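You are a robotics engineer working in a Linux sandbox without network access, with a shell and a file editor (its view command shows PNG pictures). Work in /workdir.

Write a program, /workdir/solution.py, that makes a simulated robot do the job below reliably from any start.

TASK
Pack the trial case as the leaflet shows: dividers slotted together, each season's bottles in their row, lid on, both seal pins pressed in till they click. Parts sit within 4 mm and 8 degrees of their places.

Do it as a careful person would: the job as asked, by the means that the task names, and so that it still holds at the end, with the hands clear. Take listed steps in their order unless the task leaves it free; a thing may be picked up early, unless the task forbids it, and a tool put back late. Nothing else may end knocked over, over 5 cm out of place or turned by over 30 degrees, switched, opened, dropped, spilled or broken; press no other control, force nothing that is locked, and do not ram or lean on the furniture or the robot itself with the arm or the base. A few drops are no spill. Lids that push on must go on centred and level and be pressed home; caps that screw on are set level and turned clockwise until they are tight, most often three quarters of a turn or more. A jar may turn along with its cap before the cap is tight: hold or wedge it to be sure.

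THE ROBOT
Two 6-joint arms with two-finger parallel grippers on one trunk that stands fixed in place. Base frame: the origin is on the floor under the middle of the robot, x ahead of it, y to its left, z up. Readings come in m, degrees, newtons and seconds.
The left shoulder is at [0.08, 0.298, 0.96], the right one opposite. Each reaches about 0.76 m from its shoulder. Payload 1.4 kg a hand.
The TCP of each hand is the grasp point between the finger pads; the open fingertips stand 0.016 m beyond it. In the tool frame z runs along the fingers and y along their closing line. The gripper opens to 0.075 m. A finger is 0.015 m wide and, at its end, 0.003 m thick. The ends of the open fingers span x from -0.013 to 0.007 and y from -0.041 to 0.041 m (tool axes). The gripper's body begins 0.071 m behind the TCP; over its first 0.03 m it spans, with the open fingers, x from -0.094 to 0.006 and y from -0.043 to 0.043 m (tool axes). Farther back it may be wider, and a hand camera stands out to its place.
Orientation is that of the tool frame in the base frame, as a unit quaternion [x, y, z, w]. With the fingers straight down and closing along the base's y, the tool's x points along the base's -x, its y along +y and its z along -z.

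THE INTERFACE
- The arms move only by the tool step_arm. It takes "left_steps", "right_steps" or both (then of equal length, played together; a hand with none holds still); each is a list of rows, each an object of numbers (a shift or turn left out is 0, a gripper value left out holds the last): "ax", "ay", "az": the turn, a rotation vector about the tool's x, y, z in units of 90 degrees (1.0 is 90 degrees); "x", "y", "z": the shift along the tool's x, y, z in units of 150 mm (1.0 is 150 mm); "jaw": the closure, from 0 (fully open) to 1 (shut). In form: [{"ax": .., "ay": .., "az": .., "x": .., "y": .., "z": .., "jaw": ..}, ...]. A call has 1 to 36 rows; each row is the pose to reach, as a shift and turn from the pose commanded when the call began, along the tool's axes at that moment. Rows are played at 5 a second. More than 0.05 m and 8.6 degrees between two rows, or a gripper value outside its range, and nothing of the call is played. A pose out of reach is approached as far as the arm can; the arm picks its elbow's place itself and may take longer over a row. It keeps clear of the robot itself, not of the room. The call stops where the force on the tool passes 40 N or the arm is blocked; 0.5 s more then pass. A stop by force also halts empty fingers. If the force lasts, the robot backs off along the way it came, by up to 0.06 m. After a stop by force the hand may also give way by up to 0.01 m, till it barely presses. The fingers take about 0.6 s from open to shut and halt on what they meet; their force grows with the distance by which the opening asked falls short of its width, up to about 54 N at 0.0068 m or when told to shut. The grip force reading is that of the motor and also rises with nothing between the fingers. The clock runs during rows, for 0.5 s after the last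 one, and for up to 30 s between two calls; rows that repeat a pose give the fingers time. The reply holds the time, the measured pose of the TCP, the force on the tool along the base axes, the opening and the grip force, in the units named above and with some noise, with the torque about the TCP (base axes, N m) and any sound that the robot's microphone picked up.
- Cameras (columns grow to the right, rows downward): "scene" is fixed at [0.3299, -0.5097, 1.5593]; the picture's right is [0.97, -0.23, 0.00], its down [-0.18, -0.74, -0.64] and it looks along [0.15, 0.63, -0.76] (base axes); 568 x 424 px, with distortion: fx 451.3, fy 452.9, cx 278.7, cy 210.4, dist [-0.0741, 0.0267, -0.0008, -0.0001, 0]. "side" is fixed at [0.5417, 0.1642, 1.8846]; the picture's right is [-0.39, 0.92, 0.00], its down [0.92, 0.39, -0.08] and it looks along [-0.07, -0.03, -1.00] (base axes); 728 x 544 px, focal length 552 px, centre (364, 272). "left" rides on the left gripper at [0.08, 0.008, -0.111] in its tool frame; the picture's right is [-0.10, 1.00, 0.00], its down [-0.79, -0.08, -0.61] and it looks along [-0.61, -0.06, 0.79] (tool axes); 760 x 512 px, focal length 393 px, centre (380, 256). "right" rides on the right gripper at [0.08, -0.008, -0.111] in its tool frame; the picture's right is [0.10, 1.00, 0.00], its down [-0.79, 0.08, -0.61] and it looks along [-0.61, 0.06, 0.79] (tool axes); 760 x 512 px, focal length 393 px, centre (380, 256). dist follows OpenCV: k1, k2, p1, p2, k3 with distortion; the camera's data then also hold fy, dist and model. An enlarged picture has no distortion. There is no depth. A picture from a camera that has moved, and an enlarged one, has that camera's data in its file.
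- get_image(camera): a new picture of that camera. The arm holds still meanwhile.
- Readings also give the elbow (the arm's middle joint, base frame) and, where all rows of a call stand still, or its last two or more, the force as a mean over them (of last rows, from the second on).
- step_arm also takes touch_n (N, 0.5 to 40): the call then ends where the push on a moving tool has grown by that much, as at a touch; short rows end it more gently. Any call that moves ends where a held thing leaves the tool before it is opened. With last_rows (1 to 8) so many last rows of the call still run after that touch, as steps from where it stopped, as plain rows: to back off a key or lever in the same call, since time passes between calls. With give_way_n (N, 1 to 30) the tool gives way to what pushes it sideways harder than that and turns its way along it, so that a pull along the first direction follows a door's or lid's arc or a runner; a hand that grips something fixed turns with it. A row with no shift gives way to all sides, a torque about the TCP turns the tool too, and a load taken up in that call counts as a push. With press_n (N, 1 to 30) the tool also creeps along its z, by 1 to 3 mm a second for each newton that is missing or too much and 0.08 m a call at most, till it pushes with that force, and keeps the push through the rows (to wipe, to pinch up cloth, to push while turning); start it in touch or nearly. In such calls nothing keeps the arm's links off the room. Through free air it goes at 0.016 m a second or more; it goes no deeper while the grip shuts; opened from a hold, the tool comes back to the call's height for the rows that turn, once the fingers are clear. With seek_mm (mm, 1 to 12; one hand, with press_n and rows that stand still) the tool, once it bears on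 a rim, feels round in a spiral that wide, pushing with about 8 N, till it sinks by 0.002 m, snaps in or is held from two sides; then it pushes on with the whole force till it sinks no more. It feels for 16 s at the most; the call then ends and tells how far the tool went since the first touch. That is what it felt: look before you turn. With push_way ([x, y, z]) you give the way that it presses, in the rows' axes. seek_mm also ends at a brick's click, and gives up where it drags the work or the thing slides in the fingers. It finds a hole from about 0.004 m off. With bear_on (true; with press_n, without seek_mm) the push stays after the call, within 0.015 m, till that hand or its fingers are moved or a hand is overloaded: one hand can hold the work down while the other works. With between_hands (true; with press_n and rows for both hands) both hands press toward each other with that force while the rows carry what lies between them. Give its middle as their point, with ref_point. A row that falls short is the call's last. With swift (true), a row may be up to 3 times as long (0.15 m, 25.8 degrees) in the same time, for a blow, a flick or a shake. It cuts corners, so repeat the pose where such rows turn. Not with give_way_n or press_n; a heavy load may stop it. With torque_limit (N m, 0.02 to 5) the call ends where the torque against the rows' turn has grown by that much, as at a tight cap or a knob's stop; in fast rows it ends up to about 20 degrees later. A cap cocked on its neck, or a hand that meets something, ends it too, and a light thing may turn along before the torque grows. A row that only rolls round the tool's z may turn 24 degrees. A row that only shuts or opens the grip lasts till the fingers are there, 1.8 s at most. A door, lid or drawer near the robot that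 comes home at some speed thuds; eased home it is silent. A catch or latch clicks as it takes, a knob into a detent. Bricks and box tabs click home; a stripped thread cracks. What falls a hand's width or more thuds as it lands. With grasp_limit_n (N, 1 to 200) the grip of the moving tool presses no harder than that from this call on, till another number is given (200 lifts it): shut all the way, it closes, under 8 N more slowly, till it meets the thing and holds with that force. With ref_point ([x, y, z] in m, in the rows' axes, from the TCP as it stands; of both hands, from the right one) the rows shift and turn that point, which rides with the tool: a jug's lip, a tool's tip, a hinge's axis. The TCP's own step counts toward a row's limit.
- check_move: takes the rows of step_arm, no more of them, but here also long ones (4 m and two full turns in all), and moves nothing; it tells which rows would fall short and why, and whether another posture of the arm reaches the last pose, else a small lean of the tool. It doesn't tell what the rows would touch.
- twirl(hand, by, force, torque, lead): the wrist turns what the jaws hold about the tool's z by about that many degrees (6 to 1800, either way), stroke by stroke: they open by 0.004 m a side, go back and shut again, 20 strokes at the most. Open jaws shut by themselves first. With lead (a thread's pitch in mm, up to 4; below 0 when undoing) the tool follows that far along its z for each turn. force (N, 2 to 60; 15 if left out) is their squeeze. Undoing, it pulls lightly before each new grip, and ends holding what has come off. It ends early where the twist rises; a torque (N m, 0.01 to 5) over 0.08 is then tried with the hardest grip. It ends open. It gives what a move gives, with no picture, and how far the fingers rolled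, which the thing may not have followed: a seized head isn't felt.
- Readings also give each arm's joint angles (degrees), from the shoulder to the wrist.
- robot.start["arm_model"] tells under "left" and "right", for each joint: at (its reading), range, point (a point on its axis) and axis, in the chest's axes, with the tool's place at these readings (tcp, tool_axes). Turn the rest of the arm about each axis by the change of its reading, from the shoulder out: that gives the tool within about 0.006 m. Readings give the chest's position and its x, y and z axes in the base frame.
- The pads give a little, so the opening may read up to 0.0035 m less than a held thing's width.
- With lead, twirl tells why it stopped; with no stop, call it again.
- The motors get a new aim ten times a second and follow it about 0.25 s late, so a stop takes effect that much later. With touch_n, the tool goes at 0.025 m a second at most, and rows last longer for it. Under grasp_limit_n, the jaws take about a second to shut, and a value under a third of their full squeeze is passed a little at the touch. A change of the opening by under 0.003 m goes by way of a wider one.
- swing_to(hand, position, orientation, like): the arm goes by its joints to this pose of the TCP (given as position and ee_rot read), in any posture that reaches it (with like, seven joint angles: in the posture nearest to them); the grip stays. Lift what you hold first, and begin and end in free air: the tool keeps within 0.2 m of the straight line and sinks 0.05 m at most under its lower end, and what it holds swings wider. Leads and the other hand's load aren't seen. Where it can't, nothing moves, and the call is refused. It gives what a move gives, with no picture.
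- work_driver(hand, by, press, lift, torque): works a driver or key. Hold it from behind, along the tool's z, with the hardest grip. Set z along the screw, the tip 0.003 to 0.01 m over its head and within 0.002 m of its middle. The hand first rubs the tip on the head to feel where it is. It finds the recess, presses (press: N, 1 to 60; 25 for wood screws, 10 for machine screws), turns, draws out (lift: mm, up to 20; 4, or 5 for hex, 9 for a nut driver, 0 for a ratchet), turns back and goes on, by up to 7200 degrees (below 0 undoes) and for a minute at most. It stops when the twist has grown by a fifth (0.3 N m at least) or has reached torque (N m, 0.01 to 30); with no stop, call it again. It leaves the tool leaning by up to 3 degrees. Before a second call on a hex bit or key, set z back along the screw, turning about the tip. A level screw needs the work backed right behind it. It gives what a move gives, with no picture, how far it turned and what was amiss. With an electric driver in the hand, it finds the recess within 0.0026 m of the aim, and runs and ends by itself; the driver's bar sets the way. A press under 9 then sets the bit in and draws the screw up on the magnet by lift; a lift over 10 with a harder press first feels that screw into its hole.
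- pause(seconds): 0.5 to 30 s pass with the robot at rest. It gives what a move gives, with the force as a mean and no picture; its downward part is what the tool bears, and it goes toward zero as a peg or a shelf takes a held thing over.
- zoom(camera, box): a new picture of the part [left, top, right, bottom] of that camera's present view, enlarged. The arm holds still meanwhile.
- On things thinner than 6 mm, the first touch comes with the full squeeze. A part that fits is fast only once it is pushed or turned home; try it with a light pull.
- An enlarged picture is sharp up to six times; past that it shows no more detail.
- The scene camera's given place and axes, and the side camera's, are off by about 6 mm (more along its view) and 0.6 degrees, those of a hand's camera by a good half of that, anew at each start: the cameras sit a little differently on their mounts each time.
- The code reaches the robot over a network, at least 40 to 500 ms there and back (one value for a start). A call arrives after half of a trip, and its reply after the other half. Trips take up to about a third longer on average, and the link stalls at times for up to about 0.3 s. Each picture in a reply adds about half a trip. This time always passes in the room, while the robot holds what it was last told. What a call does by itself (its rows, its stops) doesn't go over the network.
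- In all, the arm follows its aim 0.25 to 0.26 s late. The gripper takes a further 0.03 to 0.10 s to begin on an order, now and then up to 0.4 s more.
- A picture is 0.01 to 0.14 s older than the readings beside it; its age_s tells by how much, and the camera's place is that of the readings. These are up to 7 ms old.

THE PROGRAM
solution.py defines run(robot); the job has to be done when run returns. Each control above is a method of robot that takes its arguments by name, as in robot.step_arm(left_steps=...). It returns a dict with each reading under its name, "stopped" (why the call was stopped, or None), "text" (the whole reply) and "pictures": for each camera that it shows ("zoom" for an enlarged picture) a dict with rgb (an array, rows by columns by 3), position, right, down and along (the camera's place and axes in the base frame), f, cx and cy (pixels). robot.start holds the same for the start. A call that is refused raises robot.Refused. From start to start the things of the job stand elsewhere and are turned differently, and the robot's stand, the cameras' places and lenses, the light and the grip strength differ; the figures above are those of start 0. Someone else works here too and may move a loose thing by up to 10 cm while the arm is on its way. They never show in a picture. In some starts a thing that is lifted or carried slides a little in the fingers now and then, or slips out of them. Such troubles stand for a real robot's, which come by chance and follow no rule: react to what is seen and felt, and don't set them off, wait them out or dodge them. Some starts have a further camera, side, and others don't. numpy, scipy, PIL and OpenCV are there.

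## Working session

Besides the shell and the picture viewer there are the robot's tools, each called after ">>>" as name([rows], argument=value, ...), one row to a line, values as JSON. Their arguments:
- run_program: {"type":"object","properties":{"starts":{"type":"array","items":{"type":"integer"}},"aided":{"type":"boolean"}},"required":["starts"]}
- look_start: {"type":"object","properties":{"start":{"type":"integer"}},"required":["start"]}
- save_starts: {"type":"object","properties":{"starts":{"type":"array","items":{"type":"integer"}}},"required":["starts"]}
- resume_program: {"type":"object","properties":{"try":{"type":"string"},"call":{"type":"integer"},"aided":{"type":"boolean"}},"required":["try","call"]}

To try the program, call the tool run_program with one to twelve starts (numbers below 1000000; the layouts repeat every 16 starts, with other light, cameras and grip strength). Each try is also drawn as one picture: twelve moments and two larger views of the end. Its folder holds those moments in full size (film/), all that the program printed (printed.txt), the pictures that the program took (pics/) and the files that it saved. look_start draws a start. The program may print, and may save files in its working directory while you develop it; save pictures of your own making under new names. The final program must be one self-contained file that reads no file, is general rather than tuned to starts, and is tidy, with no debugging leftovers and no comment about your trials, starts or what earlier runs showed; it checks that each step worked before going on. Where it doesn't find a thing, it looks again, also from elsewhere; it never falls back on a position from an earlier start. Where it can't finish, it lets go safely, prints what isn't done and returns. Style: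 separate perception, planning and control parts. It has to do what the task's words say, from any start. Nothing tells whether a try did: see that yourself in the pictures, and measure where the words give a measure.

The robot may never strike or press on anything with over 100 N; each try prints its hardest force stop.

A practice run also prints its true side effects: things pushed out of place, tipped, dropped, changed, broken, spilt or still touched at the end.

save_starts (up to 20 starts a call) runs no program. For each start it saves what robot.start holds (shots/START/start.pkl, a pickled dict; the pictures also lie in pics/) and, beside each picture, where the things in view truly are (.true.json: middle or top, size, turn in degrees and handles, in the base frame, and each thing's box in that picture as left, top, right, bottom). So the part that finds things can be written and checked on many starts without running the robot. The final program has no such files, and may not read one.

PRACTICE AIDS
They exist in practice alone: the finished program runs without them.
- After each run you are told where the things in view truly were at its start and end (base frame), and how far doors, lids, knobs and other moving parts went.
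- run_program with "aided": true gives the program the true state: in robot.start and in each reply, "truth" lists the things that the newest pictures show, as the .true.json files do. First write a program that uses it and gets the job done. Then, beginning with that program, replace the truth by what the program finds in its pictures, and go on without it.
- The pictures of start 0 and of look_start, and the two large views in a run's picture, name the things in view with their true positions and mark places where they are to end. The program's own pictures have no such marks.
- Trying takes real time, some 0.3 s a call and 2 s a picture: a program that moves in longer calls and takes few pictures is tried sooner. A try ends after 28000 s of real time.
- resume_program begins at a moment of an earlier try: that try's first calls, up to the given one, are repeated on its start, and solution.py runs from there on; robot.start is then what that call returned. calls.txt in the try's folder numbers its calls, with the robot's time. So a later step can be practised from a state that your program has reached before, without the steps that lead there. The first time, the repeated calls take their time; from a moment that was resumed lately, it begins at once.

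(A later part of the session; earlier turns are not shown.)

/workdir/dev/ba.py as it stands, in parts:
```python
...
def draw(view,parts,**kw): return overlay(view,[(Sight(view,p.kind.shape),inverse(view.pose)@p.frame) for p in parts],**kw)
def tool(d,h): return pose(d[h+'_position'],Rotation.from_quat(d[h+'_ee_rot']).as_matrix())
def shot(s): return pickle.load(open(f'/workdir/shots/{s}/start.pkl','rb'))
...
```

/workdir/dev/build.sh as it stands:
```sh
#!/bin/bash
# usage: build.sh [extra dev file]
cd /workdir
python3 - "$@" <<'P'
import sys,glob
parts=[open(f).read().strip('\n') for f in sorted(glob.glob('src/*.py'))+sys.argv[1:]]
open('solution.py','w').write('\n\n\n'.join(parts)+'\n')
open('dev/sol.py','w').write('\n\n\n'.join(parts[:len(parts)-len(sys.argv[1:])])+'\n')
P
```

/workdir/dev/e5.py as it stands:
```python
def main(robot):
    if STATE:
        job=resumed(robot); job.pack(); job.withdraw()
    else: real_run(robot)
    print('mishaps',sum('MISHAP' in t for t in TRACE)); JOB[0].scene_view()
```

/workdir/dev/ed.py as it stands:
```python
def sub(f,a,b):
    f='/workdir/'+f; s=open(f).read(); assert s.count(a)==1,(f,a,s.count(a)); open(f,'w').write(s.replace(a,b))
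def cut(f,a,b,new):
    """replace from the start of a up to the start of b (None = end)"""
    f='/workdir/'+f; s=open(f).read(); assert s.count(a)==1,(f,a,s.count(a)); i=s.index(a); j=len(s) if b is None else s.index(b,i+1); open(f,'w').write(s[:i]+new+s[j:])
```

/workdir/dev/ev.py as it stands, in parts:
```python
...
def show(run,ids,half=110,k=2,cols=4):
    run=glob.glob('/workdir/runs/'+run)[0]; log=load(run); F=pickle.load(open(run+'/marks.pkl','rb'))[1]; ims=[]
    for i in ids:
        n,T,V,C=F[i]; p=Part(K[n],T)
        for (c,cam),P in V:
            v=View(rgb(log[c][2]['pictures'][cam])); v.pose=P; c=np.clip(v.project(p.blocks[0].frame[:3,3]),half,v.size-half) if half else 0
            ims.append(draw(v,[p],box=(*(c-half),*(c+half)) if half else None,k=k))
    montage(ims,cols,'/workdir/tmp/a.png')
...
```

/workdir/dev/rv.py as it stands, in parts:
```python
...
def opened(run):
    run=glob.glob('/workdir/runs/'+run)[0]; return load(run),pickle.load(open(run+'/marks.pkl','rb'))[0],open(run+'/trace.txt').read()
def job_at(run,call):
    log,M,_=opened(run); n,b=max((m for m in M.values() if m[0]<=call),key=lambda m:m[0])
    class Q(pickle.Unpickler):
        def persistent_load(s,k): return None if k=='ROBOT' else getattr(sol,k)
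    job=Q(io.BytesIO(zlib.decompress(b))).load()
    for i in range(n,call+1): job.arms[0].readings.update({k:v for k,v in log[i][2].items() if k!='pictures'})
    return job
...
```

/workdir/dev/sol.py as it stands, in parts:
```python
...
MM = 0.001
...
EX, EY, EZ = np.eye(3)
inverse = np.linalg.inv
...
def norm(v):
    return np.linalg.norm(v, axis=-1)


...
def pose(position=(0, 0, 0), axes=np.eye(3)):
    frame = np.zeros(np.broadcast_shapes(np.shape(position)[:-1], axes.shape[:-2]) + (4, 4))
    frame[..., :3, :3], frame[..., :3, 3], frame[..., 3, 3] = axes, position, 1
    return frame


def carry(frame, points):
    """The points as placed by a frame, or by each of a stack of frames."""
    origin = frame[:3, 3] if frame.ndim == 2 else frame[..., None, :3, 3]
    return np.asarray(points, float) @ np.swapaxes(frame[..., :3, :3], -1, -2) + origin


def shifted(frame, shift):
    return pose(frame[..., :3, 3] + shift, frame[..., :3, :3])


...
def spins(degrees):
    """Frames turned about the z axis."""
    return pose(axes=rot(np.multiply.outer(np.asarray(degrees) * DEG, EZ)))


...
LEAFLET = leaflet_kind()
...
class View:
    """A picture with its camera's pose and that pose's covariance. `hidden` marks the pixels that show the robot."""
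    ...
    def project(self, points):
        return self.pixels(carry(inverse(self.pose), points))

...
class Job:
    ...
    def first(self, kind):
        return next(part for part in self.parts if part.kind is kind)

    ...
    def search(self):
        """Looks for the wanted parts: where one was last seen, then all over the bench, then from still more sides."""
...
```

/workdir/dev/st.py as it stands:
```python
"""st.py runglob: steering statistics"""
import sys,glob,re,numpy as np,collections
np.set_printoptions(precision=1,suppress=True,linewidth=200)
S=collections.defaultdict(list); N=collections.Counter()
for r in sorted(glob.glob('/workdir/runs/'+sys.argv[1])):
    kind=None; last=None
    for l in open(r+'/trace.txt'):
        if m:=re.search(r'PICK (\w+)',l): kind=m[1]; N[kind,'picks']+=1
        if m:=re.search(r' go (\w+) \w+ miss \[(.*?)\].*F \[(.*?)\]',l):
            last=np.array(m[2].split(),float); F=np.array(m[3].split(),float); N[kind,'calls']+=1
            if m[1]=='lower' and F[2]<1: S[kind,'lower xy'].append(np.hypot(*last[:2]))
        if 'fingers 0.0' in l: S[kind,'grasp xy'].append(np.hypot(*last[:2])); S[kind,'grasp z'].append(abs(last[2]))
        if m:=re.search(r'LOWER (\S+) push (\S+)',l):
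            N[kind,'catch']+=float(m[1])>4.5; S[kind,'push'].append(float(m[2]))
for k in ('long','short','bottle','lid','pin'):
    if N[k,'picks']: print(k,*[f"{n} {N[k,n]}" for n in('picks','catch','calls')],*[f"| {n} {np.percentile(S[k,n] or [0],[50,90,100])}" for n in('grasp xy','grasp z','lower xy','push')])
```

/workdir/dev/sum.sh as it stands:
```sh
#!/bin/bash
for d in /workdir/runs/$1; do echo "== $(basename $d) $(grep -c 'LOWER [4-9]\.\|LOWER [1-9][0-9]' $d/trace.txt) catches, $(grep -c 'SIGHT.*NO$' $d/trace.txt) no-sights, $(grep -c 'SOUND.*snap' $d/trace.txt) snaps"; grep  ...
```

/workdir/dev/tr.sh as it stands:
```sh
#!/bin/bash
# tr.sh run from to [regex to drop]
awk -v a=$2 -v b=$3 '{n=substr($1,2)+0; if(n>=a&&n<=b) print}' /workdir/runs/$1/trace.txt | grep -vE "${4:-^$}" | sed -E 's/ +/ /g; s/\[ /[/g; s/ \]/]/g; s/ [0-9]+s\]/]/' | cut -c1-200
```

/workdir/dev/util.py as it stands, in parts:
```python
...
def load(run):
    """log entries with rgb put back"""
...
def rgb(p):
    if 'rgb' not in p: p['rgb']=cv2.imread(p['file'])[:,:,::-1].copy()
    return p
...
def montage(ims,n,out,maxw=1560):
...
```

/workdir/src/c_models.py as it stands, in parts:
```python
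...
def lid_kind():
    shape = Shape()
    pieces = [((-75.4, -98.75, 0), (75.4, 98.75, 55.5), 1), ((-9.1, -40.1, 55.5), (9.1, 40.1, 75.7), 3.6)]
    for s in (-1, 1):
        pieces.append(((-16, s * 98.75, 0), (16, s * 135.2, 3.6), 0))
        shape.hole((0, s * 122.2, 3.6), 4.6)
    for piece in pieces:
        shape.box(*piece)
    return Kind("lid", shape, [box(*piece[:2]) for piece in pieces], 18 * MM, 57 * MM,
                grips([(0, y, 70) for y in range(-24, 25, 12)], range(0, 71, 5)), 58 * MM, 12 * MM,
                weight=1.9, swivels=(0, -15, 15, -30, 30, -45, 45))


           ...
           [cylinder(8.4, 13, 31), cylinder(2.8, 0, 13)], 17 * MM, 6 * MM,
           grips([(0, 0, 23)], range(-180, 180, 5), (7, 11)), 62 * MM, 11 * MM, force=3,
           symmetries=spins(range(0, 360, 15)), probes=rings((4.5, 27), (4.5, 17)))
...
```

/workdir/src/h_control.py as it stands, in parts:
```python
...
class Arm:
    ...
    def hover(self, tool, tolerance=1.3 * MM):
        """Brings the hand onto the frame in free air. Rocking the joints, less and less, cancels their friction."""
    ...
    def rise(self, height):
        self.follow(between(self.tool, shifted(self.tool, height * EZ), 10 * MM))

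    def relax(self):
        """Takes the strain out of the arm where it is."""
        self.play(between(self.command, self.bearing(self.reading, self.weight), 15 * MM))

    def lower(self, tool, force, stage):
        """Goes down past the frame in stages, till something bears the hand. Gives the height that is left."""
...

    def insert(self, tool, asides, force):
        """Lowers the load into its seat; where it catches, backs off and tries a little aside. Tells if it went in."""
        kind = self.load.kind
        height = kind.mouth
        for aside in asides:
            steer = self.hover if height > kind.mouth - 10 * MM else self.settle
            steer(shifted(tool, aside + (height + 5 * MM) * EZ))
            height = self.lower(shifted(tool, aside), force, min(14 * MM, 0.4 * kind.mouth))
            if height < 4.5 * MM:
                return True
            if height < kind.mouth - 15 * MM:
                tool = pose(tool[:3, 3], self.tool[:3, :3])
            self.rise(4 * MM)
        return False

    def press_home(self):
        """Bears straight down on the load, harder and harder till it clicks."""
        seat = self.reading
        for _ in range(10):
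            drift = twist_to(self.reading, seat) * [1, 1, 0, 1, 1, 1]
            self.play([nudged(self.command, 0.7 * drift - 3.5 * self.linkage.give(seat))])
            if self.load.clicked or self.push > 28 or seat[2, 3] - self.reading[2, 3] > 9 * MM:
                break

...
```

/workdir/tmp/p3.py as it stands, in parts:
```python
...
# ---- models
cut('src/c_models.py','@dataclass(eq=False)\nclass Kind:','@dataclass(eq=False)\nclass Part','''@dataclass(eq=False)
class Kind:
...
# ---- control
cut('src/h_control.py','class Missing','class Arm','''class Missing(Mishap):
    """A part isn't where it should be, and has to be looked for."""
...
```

```bash
cd /workdir && python - <<'E'
import sys; sys.path.insert(0,'dev')
from ed import *
sub('src/c_models.py','62 * MM, 11 * MM, force=3,','62 * MM, 11 * MM, force=5,')
cut('src/h_control.py','    def insert(self, tool, asides, force):','    def press_home(self):','''    def insert(self, tool, asides, force):
        """Lowers the load into its seat, and tells if it went in.

        Where it catches at the mouth, it is tried a little aside; where it binds deeper in, it is left to find its way.
        """
        mouth = self.load.kind.mouth
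        for aside in asides:
            seat = shifted(tool, aside)
            self.hover(shifted(seat, (mouth + 5 * MM) * EZ))
            for _ in range(3):
                height = self.lower(seat, force, min(14 * MM, 0.4 * mouth))
                if height < 4.5 * MM:
                    return True
                if height > 0.65 * mouth:
                    break
                self.relax()
                seat = shifted(self.tool, (tool - self.tool)[2, 3] * EZ)
            self.rise(max(mouth - height, 0) + 4 * MM)
        return False

''')
E
sed -n 110,200p src/e_finding.py; dev/build.sh dev/rec.py dev/e5.py
```

```text
        hue, saturation, value = cv2.split(cv2.cvtColor((view.smooth / white).astype(np.float32), cv2.COLOR_RGB2HSV))
        self.labels = np.full(hue.shape, len(TINTS), np.uint8)
        for label, (low, high, least) in enumerate(TINTS.values()):
            self.labels[((hue - low) % 360 < high - low) & (saturation > least) & (value > 0.25)] = label

    def read(self, points, colour):
        """For each point, whether it shows in that colour, and whether it shows at all."""
        pixels = self.view.project(points)
        labels = np.where(self.view.shows(pixels), lookup(self.labels, pixels), UNKNOWN)
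        return labels == list(TINTS).index(colour), labels != UNKNOWN

    def explain(self, part):
        """Leaves the part's pixels out from now on."""
        points = carry(part.frame, part.kind.shape.outline(carry(inverse(part.frame), self.view.eye))[0])
        if len(points) and carry(inverse(self.view.pose), points)[:, 2].min() > 0.02:
            draw_hull(self.labels, self.view.project(points), value=UNKNOWN)


def resting_frames(kind):
    """A round part upright, on its head and lying in sixteen directions, with its coloured end over the origin."""
    on_head = pose(kind.shape.profile[-1, 1] * EZ, rot(180 * DEG * EY))
    lying = pose(kind.blocks[0].radius * EZ, rot(90 * DEG * EY)) @ pose(-kind.probes.mean(0))
    return np.concatenate([[np.eye(4), on_head], spins(np.arange(0, 360, 22.5)) @ lying])


def colour_share(tints, points, colour, screens=()):
    """For each row of points, the share of all sightings in which they have that colour."""
    hits = sightings = 0
    for tint in tints:
        hit, shown = tint.read(points, colour)
        free = np.ones(len(points), bool)
        for block in screens:
            free &= ~block.screens(tint.view.eye, points.mean(1))
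        hits, sightings = hits + hit.mean(1) * free, sightings + shown.mean(1) * free
    return hits / (sightings + 0.3)


def shows_colour(part, colour, views):
    tints = [TintMap(view) for view in best_views(part, views, 3)]
    return colour_share(tints, carry(part.frame[None], part.kind.probes), colour)[0] > 0.3


def find_by_colour(wanted, views, known):
    """The bottles and pins that stand or lie on the bench. wanted maps (kind, colour) to how many there are."""
    tints = [TintMap(view) for view in views]
    screens = [block for part in known if part.kind.probes is None for block in part.blocks]
    for part, tint in itertools.product(known, tints):
        if part.kind.probes is not None:
            tint.explain(part)
    guesses = {}
    for kind, colour in (key for key in wanted if key[1]):
        frames = []
        for rests in np.split(resting_frames(kind), [1]):
            spots = grid(*BENCH_AREA, 4 * MM, BENCH)
            share = colour_share(tints, spots[:, None] + carry(rests[0], kind.probes.mean(0)), colour)
            spots = spots[np.argsort(-share)[:min(np.sum(share > 0.15), 4000 // len(rests))]]
            frames.append((pose(spots)[:, None] @ rests).reshape(-1, 4, 4))
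        guesses[kind, colour] = np.concatenate(frames)
    found = []
    for least in (0.7, 0.45):
        for (kind, colour), frames in guesses.items():
            for _ in range(6):
                share = colour_share(tints, carry(frames, kind.probes), colour, screens)
                frames = frames[np.argsort(-share)[:np.sum(share > 0.8 * least)]]
                if share.max(initial=0) < least or sum(part.colour == colour for part in found) >= wanted[kind, colour]:
                    break
                ends = carry(frames, kind.probes).mean(1)
                near = norm(ends - ends[0]) < 25 * MM
                part, support = best_rest(kind, frames[near], views, screens + [b for other in found for b in other.blocks])
                frames = frames[~near]
                taken = [block.distance(part.middle) for other in known + found for block in other.blocks]
                if support > 0.6 and min(taken) > 0.4 * kind.blocks[0].radius:
                    part.colour = colour
                    found.append(part)
                    for tint in tints:
                        tint.explain(part)
    return found


def best_rest(kind, frames, views, screens):
    """Of the likeliest ways in which the part may rest, the one whose outline fits best, and how well it shows."""
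    firsts = np.sort(np.unique(frames[:, :3, 2].round(2), axis=0, return_index=True)[1])
    views = best_views(Part(kind, frames[0]), views, 4, screens)
    fits = [fit_part(Part(kind, frame), views, spread((4, 4, 0), (0, 0, 15)), screens, reaches=(8, 5, 3, 3))
            for frame in frames[firsts[:18 if kind is PIN else 4]]]
    part = Part(kind, max(fits, key=lambda result: result[1].merit)[0])
    supports = [fit_part(part, [view], spread(3, 2), screens)[1].support for view in views]
    return part, np.mean(sorted(supports)[-2:])
```

>>> run_program(starts=[49,52,54,62,57,48])

```text
start 49: the program ran to its end; ended at 1240 s after 635 calls; force stops 0; side effects: none; picture: runs/024_start49/film.png
truly, at the start (base frame, m): long divider middle [0.393, 0.54, 0.774], turned -90.0 degrees; long divider middle [0.429, 0.54, 0.774], turned -90.0 degrees; short divider middle [0.285, 0.54, 0.774], turned -90.0 degrees; short divider middle [0.321, 0.54, 0.774], turned -90.0 degrees; short divider middle [0.357, 0.54, 0.774], turned -90.0 degrees; spring feed bottle middle [0.575, -0.063, 0.789], turned 94.0 degrees; spring feed bottle middle [0.373, -0.059, 0.789], turned -84.0 degrees; spring feed bottle middle [0.442, -0.272, 0.789], turned 157.0 degrees; summer feed bottle middle [0.549, -0.127, 0.789], turned -77.0 degrees; summer feed bottle middle [0.551, 0.05, 0.789], turned 57.0 degrees; summer feed bottle middle [0.27, -0.232, 0.789], turned 90.0 degrees; autumn feed bottle middle [0.237, -0.001, 0.789], turned 98.0 degrees; autumn feed bottle middle [0.464, -0.12, 0.789], turned 80.0 degrees; autumn feed bottle middle [0.264, 0.132, 0.789], turned -160.0 degrees; winter feed bottle middle [0.498, -0.053, 0.789], turned 166.0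 degrees; winter feed bottle middle [0.403, 0.057, 0.789], turned 149.0 degrees
truly, at the end (base frame, m): long divider middle [0.454, 0.25, 0.772], turned 90.0 degrees; long divider middle [0.408, 0.25, 0.772], turned 90.0 degrees; short divider middle [0.431, 0.204, 0.772], turned 180.0 degrees; short divider middle [0.431, 0.25, 0.772], turned 180.0 degrees; short divider middle [0.431, 0.296, 0.772], turned 180.0 degrees; spring feed bottle middle [0.433, 0.32, 0.793], turned 123.0 degrees; spring feed bottle middle [0.478, 0.317, 0.793], turned -40.0 degrees; spring feed bottle middle [0.387, 0.318, 0.793], turned -174.0 degrees; summer feed bottle middle [0.386, 0.275, 0.793], turned -32.0 degrees; summer feed bottle middle [0.478, 0.273, 0.793], turned 146.0 degrees; summer feed bottle middle [0.433, 0.272, 0.793], turned -141.0 degrees; autumn feed bottle middle [0.432, 0.226, 0.793], turned 82.0 degrees; autumn feed bottle middle [0.387, 0.227, 0.793], turned 169.0 degrees; autumn feed bottle middle [0.478, 0.227, 0.793], turned -160.0 degrees; winter feed bottle middle [0.386, 0.183, 0.793], turned -180.0 degrees; winter feed bottle middle [0.432, 0.181, 0.793], turned 133.0 degrees
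The case is packed and sealed.
mishaps 2

start 52: the program ran to its end; ended at 1168 s after 603 calls; force stops 0; side effects: none; picture: runs/024_start52/film.png
truly, at the start (base frame, m): long divider middle [0.393, 0.44, 0.774], turned -90.0 degrees; long divider middle [0.429, 0.44, 0.774], turned -90.0 degrees; short divider middle [0.285, 0.44, 0.774], turned -90.0 degrees; short divider middle [0.321, 0.44, 0.774], turned -90.0 degrees; short divider middle [0.357, 0.44, 0.774], turned -90.0 degrees; spring feed bottle middle [0.501, -0.063, 0.789], turned -108.0 degrees; spring feed bottle middle [0.282, -0.165, 0.789], turned 119.0 degrees; spring feed bottle middle [0.453, -0.185, 0.789], turned -89.0 degrees; summer feed bottle middle [0.574, -0.051, 0.789], turned -26.0 degrees; summer feed bottle middle [0.269, -0.356, 0.789], turned -157.0 degrees; summer feed bottle middle [0.386, -0.136, 0.789], turned -166.0 degrees; autumn feed bottle middle [0.373, -0.216, 0.789], turned -167.0 degrees; autumn feed bottle middle [0.455, -0.28, 0.789], turned 156.0 degrees; autumn feed bottle middle [0.288, -0.06, 0.789], turned 118.0 degrees; winter feed bottle middle [0.549, 0.062, 0.789], turned 34.0 degrees; winter feed bottle middle [0.629, -0.199, 0.789], turned 102.0 degrees
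truly, at the end (base frame, m): long divider middle [0.454, 0.15, 0.772], turned 90.0 degrees; long divider middle [0.408, 0.15, 0.772], turned 90.0 degrees; short divider middle [0.431, 0.104, 0.772], turned 180.0 degrees; short divider middle [0.431, 0.15, 0.772], turned 180.0 degrees; short divider middle [0.431, 0.196, 0.772], turned 180.0 degrees; spring feed bottle middle [0.433, 0.218, 0.793], turned -95.0 degrees; spring feed bottle middle [0.478, 0.218, 0.793], turned 164.0 degrees; spring feed bottle middle [0.387, 0.218, 0.793], turned -59.0 degrees; summer feed bottle middle [0.433, 0.174, 0.793], turned -12.0 degrees; summer feed bottle middle [0.386, 0.174, 0.793], turned -36.0 degrees; summer feed bottle middle [0.476, 0.172, 0.793], turned 165.0 degrees; autumn feed bottle middle [0.386, 0.127, 0.793], turned -136.0 degrees; autumn feed bottle middle [0.432, 0.128, 0.793], turned -158.0 degrees; autumn feed bottle middle [0.476, 0.126, 0.793], turned 119.0 degrees; winter feed bottle middle [0.432, 0.081, 0.793], turned 4.0 degrees; winter feed bottle middle [0.386, 0.082, 0.793], turned 133.0 degrees
The case is packed and sealed.
mishaps 0

start 54: the program ran to its end; ended at 1119 s after 629 calls; force stops 0; side effects: none; picture: runs/024_start54/film.png
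truly, at the start (base frame, m): long divider middle [0.493, 0.39, 0.774], turned -90.0 degrees; long divider middle [0.529, 0.39, 0.774], turned -90.0 degrees; short divider middle [0.385, 0.39, 0.774], turned -90.0 degrees; short divider middle [0.421, 0.39, 0.774], turned -90.0 degrees; short divider middle [0.457, 0.39, 0.774], turned -90.0 degrees; spring feed bottle middle [0.678, -0.373, 0.789], turned -10.0 degrees; spring feed bottle middle [0.437, -0.169, 0.789], turned -113.0 degrees; spring feed bottle middle [0.409, 0.27, 0.789], turned 164.0 degrees; summer feed bottle middle [0.488, -0.255, 0.789], turned 6.0 degrees; summer feed bottle middle [0.667, -0.162, 0.789], turned -23.0 degrees; summer feed bottle middle [0.416, -0.247, 0.789], turned 43.0 degrees; autumn feed bottle middle [0.593, -0.082, 0.789], turned -78.0 degrees; autumn feed bottle middle [0.426, -0.316, 0.789], turned -95.0 degrees; autumn feed bottle middle [0.366, -0.025, 0.789], turned -83.0 degrees; winter feed bottle middle [0.55, -0.177, 0.789], turned 51.0 degrees; winter feed bottle middle [0.358, -0.134, 0.789], turned -70.0 degrees
truly, at the end (base frame, m): long divider middle [0.554, 0.1, 0.772], turned 90.0 degrees; long divider middle [0.508, 0.1, 0.772], turned 90.0 degrees; short divider middle [0.531, 0.054, 0.772], turned 180.0 degrees; short divider middle [0.531, 0.1, 0.772], turned 180.0 degrees; short divider middle [0.531, 0.146, 0.772], turned 180.0 degrees; spring feed bottle middle [0.486, 0.17, 0.793], turned 36.0 degrees; spring feed bottle middle [0.532, 0.168, 0.793], turned -68.0 degrees; spring feed bottle middle [0.578, 0.167, 0.793], turned 149.0 degrees; summer feed bottle middle [0.578, 0.124, 0.793], turned 52.0 degrees; summer feed bottle middle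 [0.485, 0.125, 0.793], turned 8.0 degrees; summer feed bottle middle [0.531, 0.125, 0.793], turned 74.0 degrees; autumn feed bottle middle [0.486, 0.077, 0.793], turned -62.0 degrees; autumn feed bottle middle [0.532, 0.079, 0.793], turned -50.0 degrees; autumn feed bottle middle [0.577, 0.076, 0.793], turned -38.0 degrees; winter feed bottle middle [0.578, 0.032, 0.793], turned 81.0 degrees; winter feed bottle middle [0.485, 0.032, 0.793], turned -55.0 degrees
The case is packed and sealed.
mishaps 0

start 62: the program ran to its end; ended at 1517 s after 749 calls; force stops 0; side effects: none; picture: runs/024_start62/film.png
truly, at the start (base frame, m): long divider middle [0.493, 0.49, 0.774], turned -90.0 degrees; long divider middle [0.529, 0.49, 0.774], turned -90.0 degrees; short divider middle [0.385, 0.49, 0.774], turned -90.0 degrees; short divider middle [0.421, 0.49, 0.774], turned -90.0 degrees; short divider middle [0.457, 0.49, 0.774], turned -90.0 degrees; spring feed bottle middle [0.477, -0.357, 0.789], turned 108.0 degrees; spring feed bottle middle [0.489, -0.002, 0.789], turned -140.0 degrees; spring feed bottle middle [0.378, 0.381, 0.789], turned 65.0 degrees; summer feed bottle middle [0.499, -0.165, 0.789], turned 168.0 degrees; summer feed bottle middle [0.402, -0.23, 0.789], turned -157.0 degrees; summer feed bottle middle [0.662, -0.154, 0.789], turned 78.0 degrees; autumn feed bottle middle [0.485, -0.077, 0.789], turned 43.0 degrees; autumn feed bottle middle [0.576, -0.276, 0.789], turned -108.0 degrees; autumn feed bottle middle [0.374, 0.049, 0.789], turned 131.0 degrees; winter feed bottle middle [0.637, 0.006, 0.789], turned -53.0 degrees; winter feed bottle middle [0.371, -0.061, 0.789], turned -99.0 degrees
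truly, at the end (base frame, m): long divider middle [0.554, 0.201, 0.772], turned 90.0 degrees; long divider middle [0.508, 0.201, 0.772], turned 90.0 degrees; short divider middle [0.531, 0.155, 0.772], turned -180.0 degrees; short divider middle [0.531, 0.201, 0.772], turned -180.0 degrees; short divider middle [0.531, 0.247, 0.772], turned 180.0 degrees; spring feed bottle middle [0.486, 0.27, 0.793], turned -177.0 degrees; spring feed bottle middle [0.532, 0.27, 0.793], turned -126.0 degrees; spring feed bottle middle [0.578, 0.27, 0.793], turned 50.0 degrees; summer feed bottle middle [0.532, 0.223, 0.793], turned -87.0 degrees; summer feed bottle middle [0.578, 0.224, 0.793], turned -67.0 degrees; summer feed bottle middle [0.485, 0.225, 0.793], turned 108.0 degrees; autumn feed bottle middle [0.532, 0.178, 0.793], turned 113.0 degrees; autumn feed bottle middle [0.485, 0.179, 0.793], turned -63.0 degrees; autumn feed bottle middle [0.578, 0.176, 0.793], turned 175.0 degrees; winter feed bottle middle [0.487, 0.133, 0.793], turned -38.0 degrees; winter feed bottle middle [0.578, 0.13, 0.793], turned -54.0 degrees
The case is packed and sealed.
mishaps 3

start 57: the program ran to its end; ended at 1341 s after 680 calls; force stops 0; side effects: none; picture: runs/024_start57/film.png
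truly, at the start (base frame, m): long divider middle [0.493, 0.44, 0.774], turned -90.0 degrees; long divider middle [0.529, 0.44, 0.774], turned -90.0 degrees; short divider middle [0.385, 0.44, 0.774], turned -90.0 degrees; short divider middle [0.421, 0.44, 0.774], turned -90.0 degrees; short divider middle [0.457, 0.44, 0.774], turned -90.0 degrees; spring feed bottle middle [0.674, 0.156, 0.789], turned 92.0 degrees; spring feed bottle middle [0.41, -0.047, 0.789], turned -94.0 degrees; spring feed bottle middle [0.385, 0.032, 0.789], turned -97.0 degrees; summer feed bottle middle [0.617, -0.332, 0.789], turned 168.0 degrees; summer feed bottle middle [0.575, -0.099, 0.789], turned -162.0 degrees; summer feed bottle middle [0.371, -0.119, 0.789], turned 177.0 degrees; autumn feed bottle middle [0.491, -0.037, 0.789], turned -131.0 degrees; autumn feed bottle middle [0.554, -0.168, 0.789], turned -96.0 degrees; autumn feed bottle middle [0.701, -0.16, 0.789], turned 84.0 degrees; winter feed bottle middle [0.493, -0.268, 0.789], turned 29.0 degrees; winter feed bottle middle [0.376, -0.345, 0.789], turned -124.0 degrees
truly, at the end (base frame, m): long divider middle [0.554, 0.15, 0.772], turned 90.0 degrees; long divider middle [0.508, 0.15, 0.772], turned 90.0 degrees; short divider middle [0.531, 0.104, 0.772], turned 180.0 degrees; short divider middle [0.531, 0.15, 0.772], turned 180.0 degrees; short divider middle [0.532, 0.197, 0.772], turned 180.0 degrees; spring feed bottle middle [0.487, 0.219, 0.793], turned 91.0 degrees; spring feed bottle middle [0.533, 0.219, 0.793], turned -64.0 degrees; spring feed bottle middle [0.577, 0.219, 0.793], turned -67.0 degrees; summer feed bottle middle [0.533, 0.175, 0.793], turned -147.0 degrees; summer feed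 bottle middle [0.486, 0.173, 0.793], turned -118.0 degrees; summer feed bottle middle [0.578, 0.173, 0.793], turned -123.0 degrees; autumn feed bottle middle [0.578, 0.127, 0.793], turned -87.0 degrees; autumn feed bottle middle [0.533, 0.128, 0.793], turned -66.0 degrees; autumn feed bottle middle [0.487, 0.129, 0.793], turned 113.0 degrees; winter feed bottle middle [0.533, 0.083, 0.793], turned 74.0 degrees; winter feed bottle middle [0.487, 0.082, 0.793], turned -64.0 degrees
The case is packed and sealed.
mishaps 0

start 48: the program ran to its end; ended at 1315 s after 658 calls; force stops 0; side effects: none; picture: runs/024_start48/film.png
truly, at the start (base frame, m): long divider middle [0.493, 0.49, 0.774], turned -90.0 degrees; long divider middle [0.529, 0.49, 0.774], turned -90.0 degrees; short divider middle [0.385, 0.49, 0.774], turned -90.0 degrees; short divider middle [0.421, 0.49, 0.774], turned -90.0 degrees; short divider middle [0.457, 0.49, 0.774], turned -90.0 degrees; spring feed bottle middle [0.698, 0.147, 0.789], turned 110.0 degrees; spring feed bottle middle [0.347, -0.034, 0.789], turned 94.0 degrees; spring feed bottle middle [0.413, 0.107, 0.789], turned -147.0 degrees; summer feed bottle middle [0.6, -0.257, 0.789], turned 162.0 degrees; summer feed bottle middle [0.51, -0.019, 0.789], turned -108.0 degrees; summer feed bottle middle [0.333, -0.167, 0.789], turned -94.0 degrees; autumn feed bottle middle [0.464, -0.163, 0.789], turned -9.0 degrees; autumn feed bottle middle [0.409, 0.002, 0.789], turned 98.0 degrees; autumn feed bottle middle [0.628, 0.011, 0.789], turned -15.0 degrees; winter feed bottle middle [0.576, -0.141, 0.789], turned -46.0 degrees; winter feed bottle middle [0.337, 0.099, 0.789], turned -119.0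 degrees
truly, at the end (base frame, m): long divider middle [0.554, 0.2, 0.772], turned 90.0 degrees; long divider middle [0.508, 0.201, 0.772], turned 90.0 degrees; short divider middle [0.531, 0.155, 0.772], turned -180.0 degrees; short divider middle [0.531, 0.201, 0.772], turned 180.0 degrees; short divider middle [0.531, 0.247, 0.772], turned -180.0 degrees; spring feed bottle middle [0.578, 0.269, 0.793], turned 124.0 degrees; spring feed bottle middle [0.485, 0.269, 0.793], turned 139.0 degrees; spring feed bottle middle [0.531, 0.269, 0.793], turned -118.0 degrees; summer feed bottle middle [0.486, 0.225, 0.793], turned -138.0 degrees; summer feed bottle middle [0.532, 0.223, 0.793], turned -33.0 degrees; summer feed bottle middle [0.578, 0.223, 0.793], turned -34.0 degrees; autumn feed bottle middle [0.533, 0.179, 0.793], turned 81.0 degrees; autumn feed bottle middle [0.578, 0.176, 0.793], turned 128.0 degrees; autumn feed bottle middle [0.486, 0.179, 0.793], turned 0.0 degrees; winter feed bottle middle [0.486, 0.133, 0.793], turned -15.0 degrees; winter feed bottle middle [0.578, 0.13, 0.793], turned -89.0 degrees
The case is packed and sealed.
mishaps 4
```

```bash
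cd /workdir && cp -r src bak/src_024 && dev/sum.sh '024*' && cd dev && python st.py '024*'; cat > lw.sh <<'E'
#!/bin/bash
for d in /workdir/runs/$1; do echo $(basename $d) $(awk '/PICK/{k=$4; if(k=="pin"||k=="long"||k=="lid") printf "| %s ", substr(k,1,2)} /LOWER/&&(k=="pin"||k=="long"||k=="lid"){printf "%.1f/%.0f ",$4,$6}' $d/trace.txt); done
E
chmod +x lw.sh; ./lw.sh '024*'
```

```text
== 024_start48 1 catches, 0 no-sights, 2 snaps
[491] MISHAP the lid isn't between the fingers
[503] MISHAP the lid isn't between the fingers
[515] MISHAP the lid isn't between the fingers
== 024_start49 1 catches, 0 no-sights, 2 snaps
[269] MISHAP the bottle left the fingers
[412] MISHAP the bottle left the fingers
== 024_start52 0 catches, 0 no-sights, 2 snaps
== 024_start54 0 catches, 0 no-sights, 2 snaps
== 024_start57 1 catches, 0 no-sights, 2 snaps
== 024_start62 4 catches, 0 no-sights, 2 snaps
[198] MISHAP the bottle left the fingers
[337] MISHAP the bottle left the fingers
[411] MISHAP the bottle left the fingers
[564] SLIDE h-44 t58 [178.5 252.3 43.3]
[566] SLID [-72.4 -19.4 0. ] [113.5 232.6 43.5]
[595] SLIDE h-54 t59 [109.9 238.6 41.5]
[597] SLID [-72.4 -19.4 0. ] [ 46.1 218.7 41.7]
long picks 12 catch 1 calls 164 | grasp xy [0.5 0.8 1. ] | grasp z [1.  1.7 1.9] | lower xy [0.4 0.8 1. ] | push [ 2.8  3.6 13.5]
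short picks 18 catch 0 calls 225 | grasp xy [0.7 1.  1.2] | grasp z [0.7 1.6 1.9] | lower xy [0.5 1.  1.5] | push [3.2 3.8 4.3]
bottle picks 80 catch 1 calls 1005 | grasp xy [0.7 1.  1.4] | grasp z [0.7 1.5 2. ] | lower xy [0.7 1.4 3.6] | push [2.9 4.4 7.2]
lid picks 9 catch 1 calls 99 | grasp xy [0.6 1.1 1.4] | grasp z [1.2 2.2 2.5] | lower xy [0.5 1.3 1.6] | push [2.2 3.7 4.4]
pin picks 26 catch 4 calls 247 | grasp xy [0.8 1.  1.1] | grasp z [0.8 1.4 1.7] | lower xy [0.6 1.2 2.3] | push [5.  5.9 7.2]
024_start48 | lo -0.0/2 | lo -0.0/4 | li | li | li | li 9.8/4 -0.3/2 | pi 1.5/5 | pi | pi 2.7/6 | pi
024_start49 | lo -0.7/3 | lo -0.2/3 | li -1.4/2 | pi 6.0/5 3.1/5 | pi | pi 1.2/5 | pi
024_start52 | lo -0.2/2 | lo 0.0/3 | li -0.3/3 | pi 2.3/6 | pi | pi 2.4/4 | pi
024_start54 | pi -1.6/4 | lo -2.2/0 | lo -0.4/3 | li -0.4/3 | pi 1.8/4 | pi | pi 2.3/4 | pi
024_start57 | lo 0.7/2 | lo 57.9/14 0.5/3 | li -0.3/2 | pi 1.7/5 | pi | pi 0.5/3 | pi 3.4/5 | pi
024_start62 | lo -1.0/3 | lo 0.1/2 | li -1.1/1 | pi 5.3/6 5.1/7 5.2/6 2.7/5 | pi | pi 2.9/5 | pi
```

```bash
cd /workdir; dev/tr.sh 024_start48 478 545 "MARK|colour|rock|go hover |cam |find_among" | cut -c1-140
```

```text
[478] go lower right miss [0.8 0.6 2.9 0.2 -0.3 0.1] lag [-5. -2.2 -2.7] F [0.6 1. 0.9] 
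[478] LOWER -1.07 push 2.1
[480] fingers 39.0 38.8 0.1
[483] fit 89 locate bottle [1.3 -0.3 2.2 -0.4 0.3 0.] sup 0.67 n 55 at [-44.2 -67.8 5.1 -0.1 -0.2 -44.8]
[483] fit 90 locate bottle [-0.4 0.3 -0.3 1.3 -0.9 -0.] sup 0.88 n 73 at [-44.2 -66.6 4.7 1.5 -0.6 -44.8]
[483] SIGHT place bottle [-44. -66.6 4.8 1.3 -0.5 -44.8]
[483] PICK lid None left 7.48 [166.1 323.3 0.] h55 t65 -> [0. -0. 53.8] h-90 t65 
[485] fit 91 locate lid [0.1 0.4 -2.5 0.2 0.1 0.6] sup 0.85 n 76 at [166.1 323.8 -2.5 0.2 0.1 11.1]
[485] SIGHT grasp lid [166.1 323.8 -2.2 0.1 0. 11.1]
[487] go hovered left miss [-0.4 -1. -2.9 0.2 0.4 -0.1] F [1.8 0.7 -0.3]
[488] go settle left miss [0.9 0.1 6.5 0.1 -0.3 0.1] lag [0.6 -0.6 4.3] F [4.4 0.7 -0.1] 
[489] go settle left miss [0.6 0. 0.6 0.1 -0.4 -0.1] lag [1.2 -0.5 5.2] F [-0.4 -0.2 0.3] 
[490] fingers 0.0 0.0 41.8
[491] fingers 75.0 75.0 0.1
[491] MISHAP the lid isn't between the fingers
[496] outline lid [706.4 515.9 740.] [0. 0. 179.7] [-0. 0. 0. 0. 0. 0.] sup 0.88 n 582
[496] PICK lid None left 6.7 [170. 314.9 -0.] h45 t60 -> [0. -0. 53.8] h-90 t60 
[498] fit 93 locate lid [1. -0. -2.5 0.1 0. -0.2] sup 0.96 n 110 at [171. 314.9 -2.5 0. -0.1 179.5]
[498] SIGHT grasp lid [171. 314.9 -2.2 0. -0.1 179.5]
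[500] go hovered left miss [0.2 0.4 2.4 0.3 -0.2 0.1] F [11.6 2.6 -1.7]
[501] go settle left miss [-0.2 -0.9 1.8 -0.1 -0.1 -0.1] lag [0.1 -0.3 4.9] F [-0.5 0. 1.2] 
[502] fingers 0.0 32.3 54.2
[503] fingers 75.0 74.9 0.0
[503] MISHAP the lid isn't between the fingers
[507] outline lid [707.2 511.5 740.] [0. 0. 167.7] [-0. 0. 0. 0. 0. 0.] sup 0.89 n 589
[507] PICK lid None left 6.11 [170.8 310.5 0.] h33 t60 -> [0. -0. 53.8] h-90 t60 
[509] fit 95 locate lid [2.1 0.9 -3.2 0.5 0.9 2.4] sup 0.74 n 118 at [172.5 311.6 -3.2 1.4 -0.6 170.1]
[509] SIGHT grasp lid [172.8 311.5 -2.8 0.9 -0.4 170.]
[511] go hovered left miss [0.5 -1.1 -1.2 0.1 0. 0.2] F [0.4 0. -1.]
[512] go settle left miss [0.7 -0.9 4.6 0.2 -0.3 -0.2] lag [1.3 -1.8 4.2] F [-0.2 -0.3 0.6] 
[513] go settle left miss [-0.3 -0.1 -1.2 -0.1 0.2 -0.3] lag [1. -1.8 3.2] F [-3.7 -0.9 0.7] 
[514] fingers 0.0 36.5 53.8
[515] fingers 75.0 75.0 0.0
[515] MISHAP the lid isn't between the fingers
[516] STOP stopped in row 4 (left hand): the held thing left the tool; the commanded pose is now the measured one
[516] MISHAP the left arm stopped in row 4 (left hand): the held thing left the tool; the commanded pose is now the measured one
[520] outline lid [698. 500.4 740.] [0. 0. 153.5] [-0. -0. 0. 0. 0. 0.] sup 0.85 n 580
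[520] PICK lid None left 5.47 [161.6 299.5 0.] h34 t55 -> [0. -0. 53.8] h-90 t55 
[522] fit 97 locate lid [1.4 -0.6 -1.9 0.2 0.1 0.2] sup 0.87 n 131 at [163. 298.9 -1.9 0.1 -0.2 153.7]
[522] SIGHT grasp lid [163. 298.9 -1.7 0.1 -0.1 153.7]
[523] go hovered left miss [-1.5 0.2 -1.8 0.1 0.2 0.1] F [-0.9 0. 0.3]
[524] go settle left miss [0.6 0.9 0.2 -0. -0.2 -0.1] lag [-3.1 -1.1 -3.5] F [0.3 0. 1.2] 
[525] fingers 0.0 17.7 53.7
[530] fit 98 locate lid [0.7 0.1 1.1 0.1 0.3 0.1] sup 0.88 n 251 at [-3.6 0. 113.4 -1.7 0.2 -179.9]
[530] fit 99 locate lid [-0.8 0.1 0.1 -0.2 -0.4 0.2] sup 0.77 n 109 at [-3.2 -1. 113.9 -1.4 -0.4 -179.8]
[530] SIGHT measure_hold lid [-3.5 -0.4 113.6 -1.6 -0.1 -179.8]
[531] go hovered left miss [0.6 -0.3 0.6 0.1 0.1 -0.4] F [-0.5 -0.8 -1.4]
[534] go hovered left miss [-0.8 -0.4 1.7 -0. -0. 0.1] F [-0.8 0.7 -1.7]
[535] go lower left miss [1.3 0.1 3.8 0. -0.5 0.1] lag [-3.4 2.1 -7.] F [-0.9 -0.2 -0.2] 
[536] go lower left miss [-0.6 0.6 -1.5 0. 0.2 0.1] lag [-4. 2.6 -8.4] F [0.6 0.6 -2.4] 
[537] go lower left miss [-0.1 -0.5 3.8 -0.1 0.1 0.] lag [-4.1 2.2 -4.5] F [3.3 1.2 -0.3] 
[538] go lower left miss [0.1 -0.1 4.2 0. -0.1 0.1] lag [-4. 2.2 -0.2] F [2.1 -0.6 2.5] 
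[538] LOWER 9.78 push 4.4
[543] go hovered left miss [-0.1 -0.3 3.2 0.1 -0.1 0.4] F [-1.7 -0.4 -1.]
[544] go lower left miss [1. -0.9 2.7 0.1 -0.2 -0.3] lag [-3.7 1.1 -7.] F [4.4 1. -0.6] 
[545] go lower left miss [-0.7 0.8 -1. -0. 0.3 0.1] lag [-4.3 1.9 -7.9] F [0.1 -0.1 -1.4] 
```

```bash
cd /workdir/dev && python -c "
from ev import *
show('024_start48',[91,93,95,97],half=0,k=0.9,cols=2)"; cd ..; for d in runs/01[34]* runs/02[24]*; do awk -v d=$(basename $d) '/PICK/{k=$4; if(k=="lid"){match($0,/h-?[0-9]+ t[0-9]+/); h=substr($0,RSTART,RLENGTH); c=$7}} k=="lid"&&/SIGHT grasp/{y=$NF; if(y=="]") y=$(NF-1)} k=="lid"&&/ fingers 0.0/{print d,c,h,y,$5}' $d/trace.txt; done
```

```text
013_start0 7.02 h56 t65 10.9] 17.6
013_start0 2.56 h-90 t35 179.4] 17.6
013_start1 3.21 h45 t45 133.8] 17.5
013_start2 5.95 h45 t60 1.1] 17.5
013_start4 2.58 h18 t45 108.5] 17.5
013_start6 4.98 h-20 t55 25.3] 17.3
013_start8 5.68 h-10 t55 35.1] 17.4
014_start10 6.5 h-1 t65 43.5] 17.6
014_start10 3.11 h3 t50 93.1] 17.6
014_start3 2.07 h15 t40 105.5] 17.5
014_start5 4.86 h29 t60 133.9] 17.6
014_start9 5.32 h12 t65 87.7] 17.5
022_start11 3.97 h34 t50 154. 17.5
022_start37 4.94 h29 t60 134.3] 17.5
022_start44 1.95 h37 t40 126.8] 17.6
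022_start45 4.42 h12 t60 117.4] 17.7
022_start47 8.0 h9 t65 86.2] 17.8
022_start7 2.5 h61 t35 1.4] 17.5
024_start48 7.48 h55 t65 11.1] 0.0
024_start48 6.7 h45 t60 179.5] 32.3
024_start48 6.11 h33 t60 170. 36.5
024_start48 5.47 h34 t55 153.7] 17.7
024_start49 3.25 h43 t45 133.8] 17.6
024_start52 2.57 h18 t45 108.6] 17.5
024_start54 4.89 h-20 t55 24.8] 17.5
024_start57 5.35 h13 t65 87.9] 17.5
024_start62 5.44 h40 t55 174.9] 17.5
```

View /workdir/tmp/a.png

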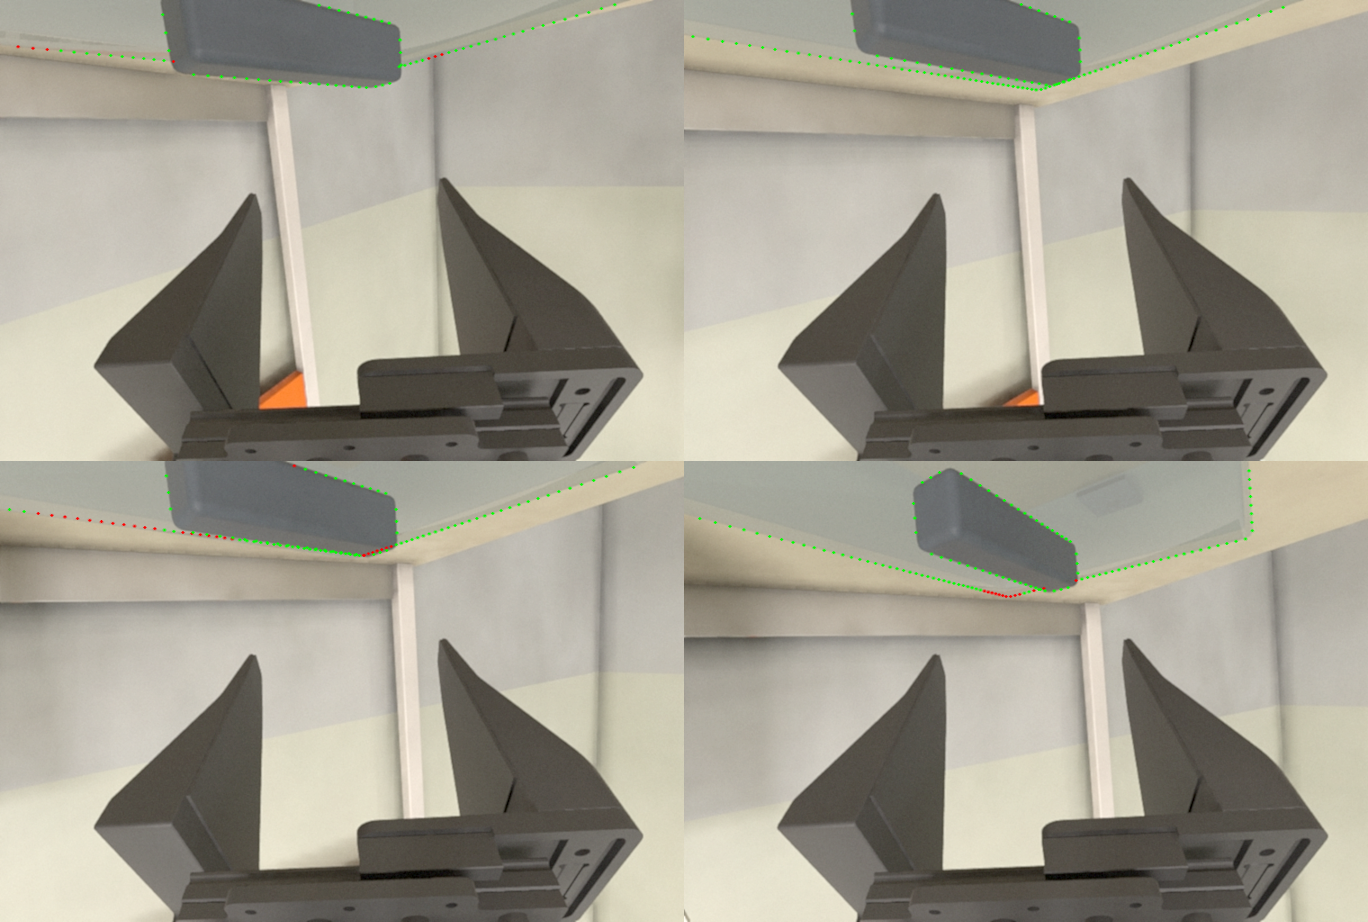

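```bash
cd /workdir/dev && export OMP_NUM_THREADS=1 && cat > /tmp/q.py <<'E'
import sys,glob,re; sys.path.insert(0,'/workdir/dev')
from ba import *
from rv import *
for d in sorted(glob.glob('/workdir/runs/01[34]*')+glob.glob('/workdir/runs/02[24]*')):
    n=d.split('/')[-1]; log,M,tr=opened(n); F=pickle.load(open(d+'/marks.pkl','rb'))[1]
    for m in re.finditer(r'fit (\d+) locate lid.*\n.*SIGHT grasp lid \[(?:.*\n)*?\[(\d+) \d+s\]  fingers 0.0 (\S+)',tr):
        c=int(m[2]); j=job_at(n,c-1); L=F[int(m[1])][1]; a=min(j.arms,key=lambda a:norm(a.tool[:3,3]-L[:3,3])); T=inverse(L)@a.tool
        if T[1,2]<0: T=spins(180)@T
        sw=np.degrees(np.arctan2(-T[0,2],T[1,2]))
        if abs(sw)>20: print(n,(carry(T,np.array([-2,0,7])*MM)/MM).round(),round(sw),round(np.degrees(np.arccos(-T[2,2]))),m[3])
E
python /tmp/q.py
```

```text
013_start0 [ 5. -2. 68.] -45 65 17.6
013_start2 [ 5. -2. 72.] -45 60 17.5
013_start6 [-4. -2. 71.] 45 55 17.3
013_start8 [-6. -2. 71.] 45 55 17.4
014_start10 [-5. -1. 70.] 45 65 17.6
022_start11 [  4. -24.  71.] -30 50 17.5
022_start7 [ 2. -0. 70.] -30 35 17.5
024_start48 [ 6. 22. 71.] -45 65 0.0
024_start48 [ 5. 21. 72.] -45 60 32.3
024_start48 [ 5. 22. 69.] -46 60 36.5
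024_start48 [ 4. 12. 70.] -30 55 17.7
024_start54 [-5. -2. 68.] 45 55 17.5
024_start62 [ 3. 22. 68.] -45 54 17.5
```

```bash
cd /workdir && sed -i 's/for y in range(-24, 25, 12)\], range(0, 71, 5))/for y in (-24, -12, 0, 12)], range(0, 71, 5))/' src/c_models.py && dev/build.sh && cd dev && export OMP_NUM_THREADS=1 && cat > sl.py <<'E'
"""sl.py glob: slips and moved bottles"""
import sys,glob,re
from ba import *
from rv import *
for d in sorted(glob.glob('/workdir/runs/'+sys.argv[1])):
    n=d.split('/')[-1]
    try: log,M,tr=opened(n)
    except Exception: continue
    if not tr.startswith('[') or int(tr[1:].split()[0])>10: continue
    for m in re.finditer(r'\[(\d+) \d+s\] MISHAP the (.*) left the fingers',tr):
        g=int(re.findall(r'\[(\d+) \d+s\]  fingers 0.0',tr[:m.start()])[-1]); c=int(m[1]); side=list(log[g][1])[0].split('_')[0]
        p=lambda i:np.array(log[i][2][side+'_position'])
        pk=re.findall(r'PICK.*?(\[.*?\])',tr[:m.start()])[-1]; nx=re.search(r'PICK.*?(\[.*?\])',tr[m.end():])
        print(n,m[2],'calls',c-g,((p(c)-p(g))/MM).round(),str(log[c][2]['stopped'])[11:18],re.sub(' +',' ',pk+(nx[1] if nx else '')))
E
python sl.py '0[12]*'
```

```text
013_start1 bottle calls 2 [-26.  43. 138.] row 7 ( [ 14.1 -521.2 0. ][ 18.1 -520.9 0. ]
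013_start4 bottle calls 2 [ 72.  47. 129.] row 8 ( [-142.6 -210.7 0. ][-131.2 -203.5 0. ]
013_start4 bottle calls 1 [ 1. -1. 31.]  [ -60.4 -365.1 0. ][ -55.3 -364.8 -1.8]
014_start10 lid calls 3 [-134.  -68.  150.] row 12  [231.3 351.9 0. ][194.8 341.2 0. ]
022_start44 bottle calls 2 [-119.  161.  130.] row 12  [ 133.1 -274.2 0. ][ 97.8 -216.4 20. ]
022_start45 bottle calls 1 [ 0.  1. 27.]  [ 85.2 -451.6 0. ][ 82.4 -449.5 0. ]
022_start7 bottle calls 2 [ 0. -1. 32.] row 2 ( [-104.2 -405.9 0. ][-107.3 -404.6 0. ]
024_start49 bottle calls 1 [ 2. -3. 34.]  [-159. -481.2 0. ][-156.7 -481.2 0. ]
024_start49 bottle calls 1 [ 0.  1. 32.]  [-127.6 -261.8 0. ][-131.1 -260.9 0. ]
024_start62 bottle calls 1 [ 5. -1. 35.]  [ -41.2 -201.8 0. ][ -46.2 -196.6 0. ]
024_start62 bottle calls 3 [ -4.  27. 135.] row 8 ( [ 131.1 -353.7 0. ][ 130.6 -361.7 0. ]
024_start62 bottle calls 2 [  3.  55. 125.] row 10  [ -45.4 -277.3 0. ][ -32.7 -268.2 0. ]
```

```bash
cd /workdir/dev && export OMP_NUM_THREADS=1 && cat > /tmp/q.py <<'E'
import sys,glob,re; sys.path.insert(0,'/workdir/dev')
from ba import *
from rv import *
R={}
for d in sorted(glob.glob('/workdir/runs/01[34]*')+glob.glob('/workdir/runs/02[24]*')): R[int(d.split('start')[1])%16]=d.split('/')[-1]
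ims=[]
for l in range(16):
    n=R[l]; log,M,tr=opened(n); c0=M[0][0]; job=job_at(n,c0); L=job.first(LEAFLET).frame
    pts=carry(L,np.array([(145,205,278),(145,-205,278),(0,-205,5),(0,205,5)])*MM); best=None
    sub=np.array([pts[3]+(pts[0]-pts[3])*a+(pts[2]-pts[3])*b for a,b in((.62,0),(.62,1),(0,1),(0,0))])
    for c in range(1,len(log)):
        P=log[c][2]['pictures']
        if len(P)==1 and list(P)[0] in('left','right'):
            p=list(P.values())[0]; T=pose(p['position'],np.column_stack([p[k] for k in('right','down','along')])); q=carry(inverse(T),sub); px=p['f']*q[:,:2]/q[:,2:]+[380,256]
            if q[:,2].min()>.05:
                a=cv2.intersectConvexConvex(cv2.convexHull(px.astype(np.float32)),np.float32([[0,0],[760,0],[760,230],[0,230]]))[0]; a=a*(a/cv2.contourArea(px.astype(np.float32)))**4
                if best is None or a>best[0]: best=a,c
    v=View(rgb(log[0][2]['pictures']['scene'])); c=[c for c in range(len(log)) if 'scene' in log[c][2]['pictures']][-1]
    v=View(rgb(log[c][2]['pictures']['scene'])); v.pose=job.scene_pose
    H=cv2.getPerspectiveTransform(v.project(sub).astype(np.float32),np.float32([[0,0],[380,0],[380,180],[0,180]]))
    ims.append(cv2.warpPerspective(v.rgb,H,(380,180),flags=cv2.INTER_CUBIC))
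montage(ims,4,'/workdir/tmp/a.png')
E
python /tmp/q.py
```

```text
(no output)
```

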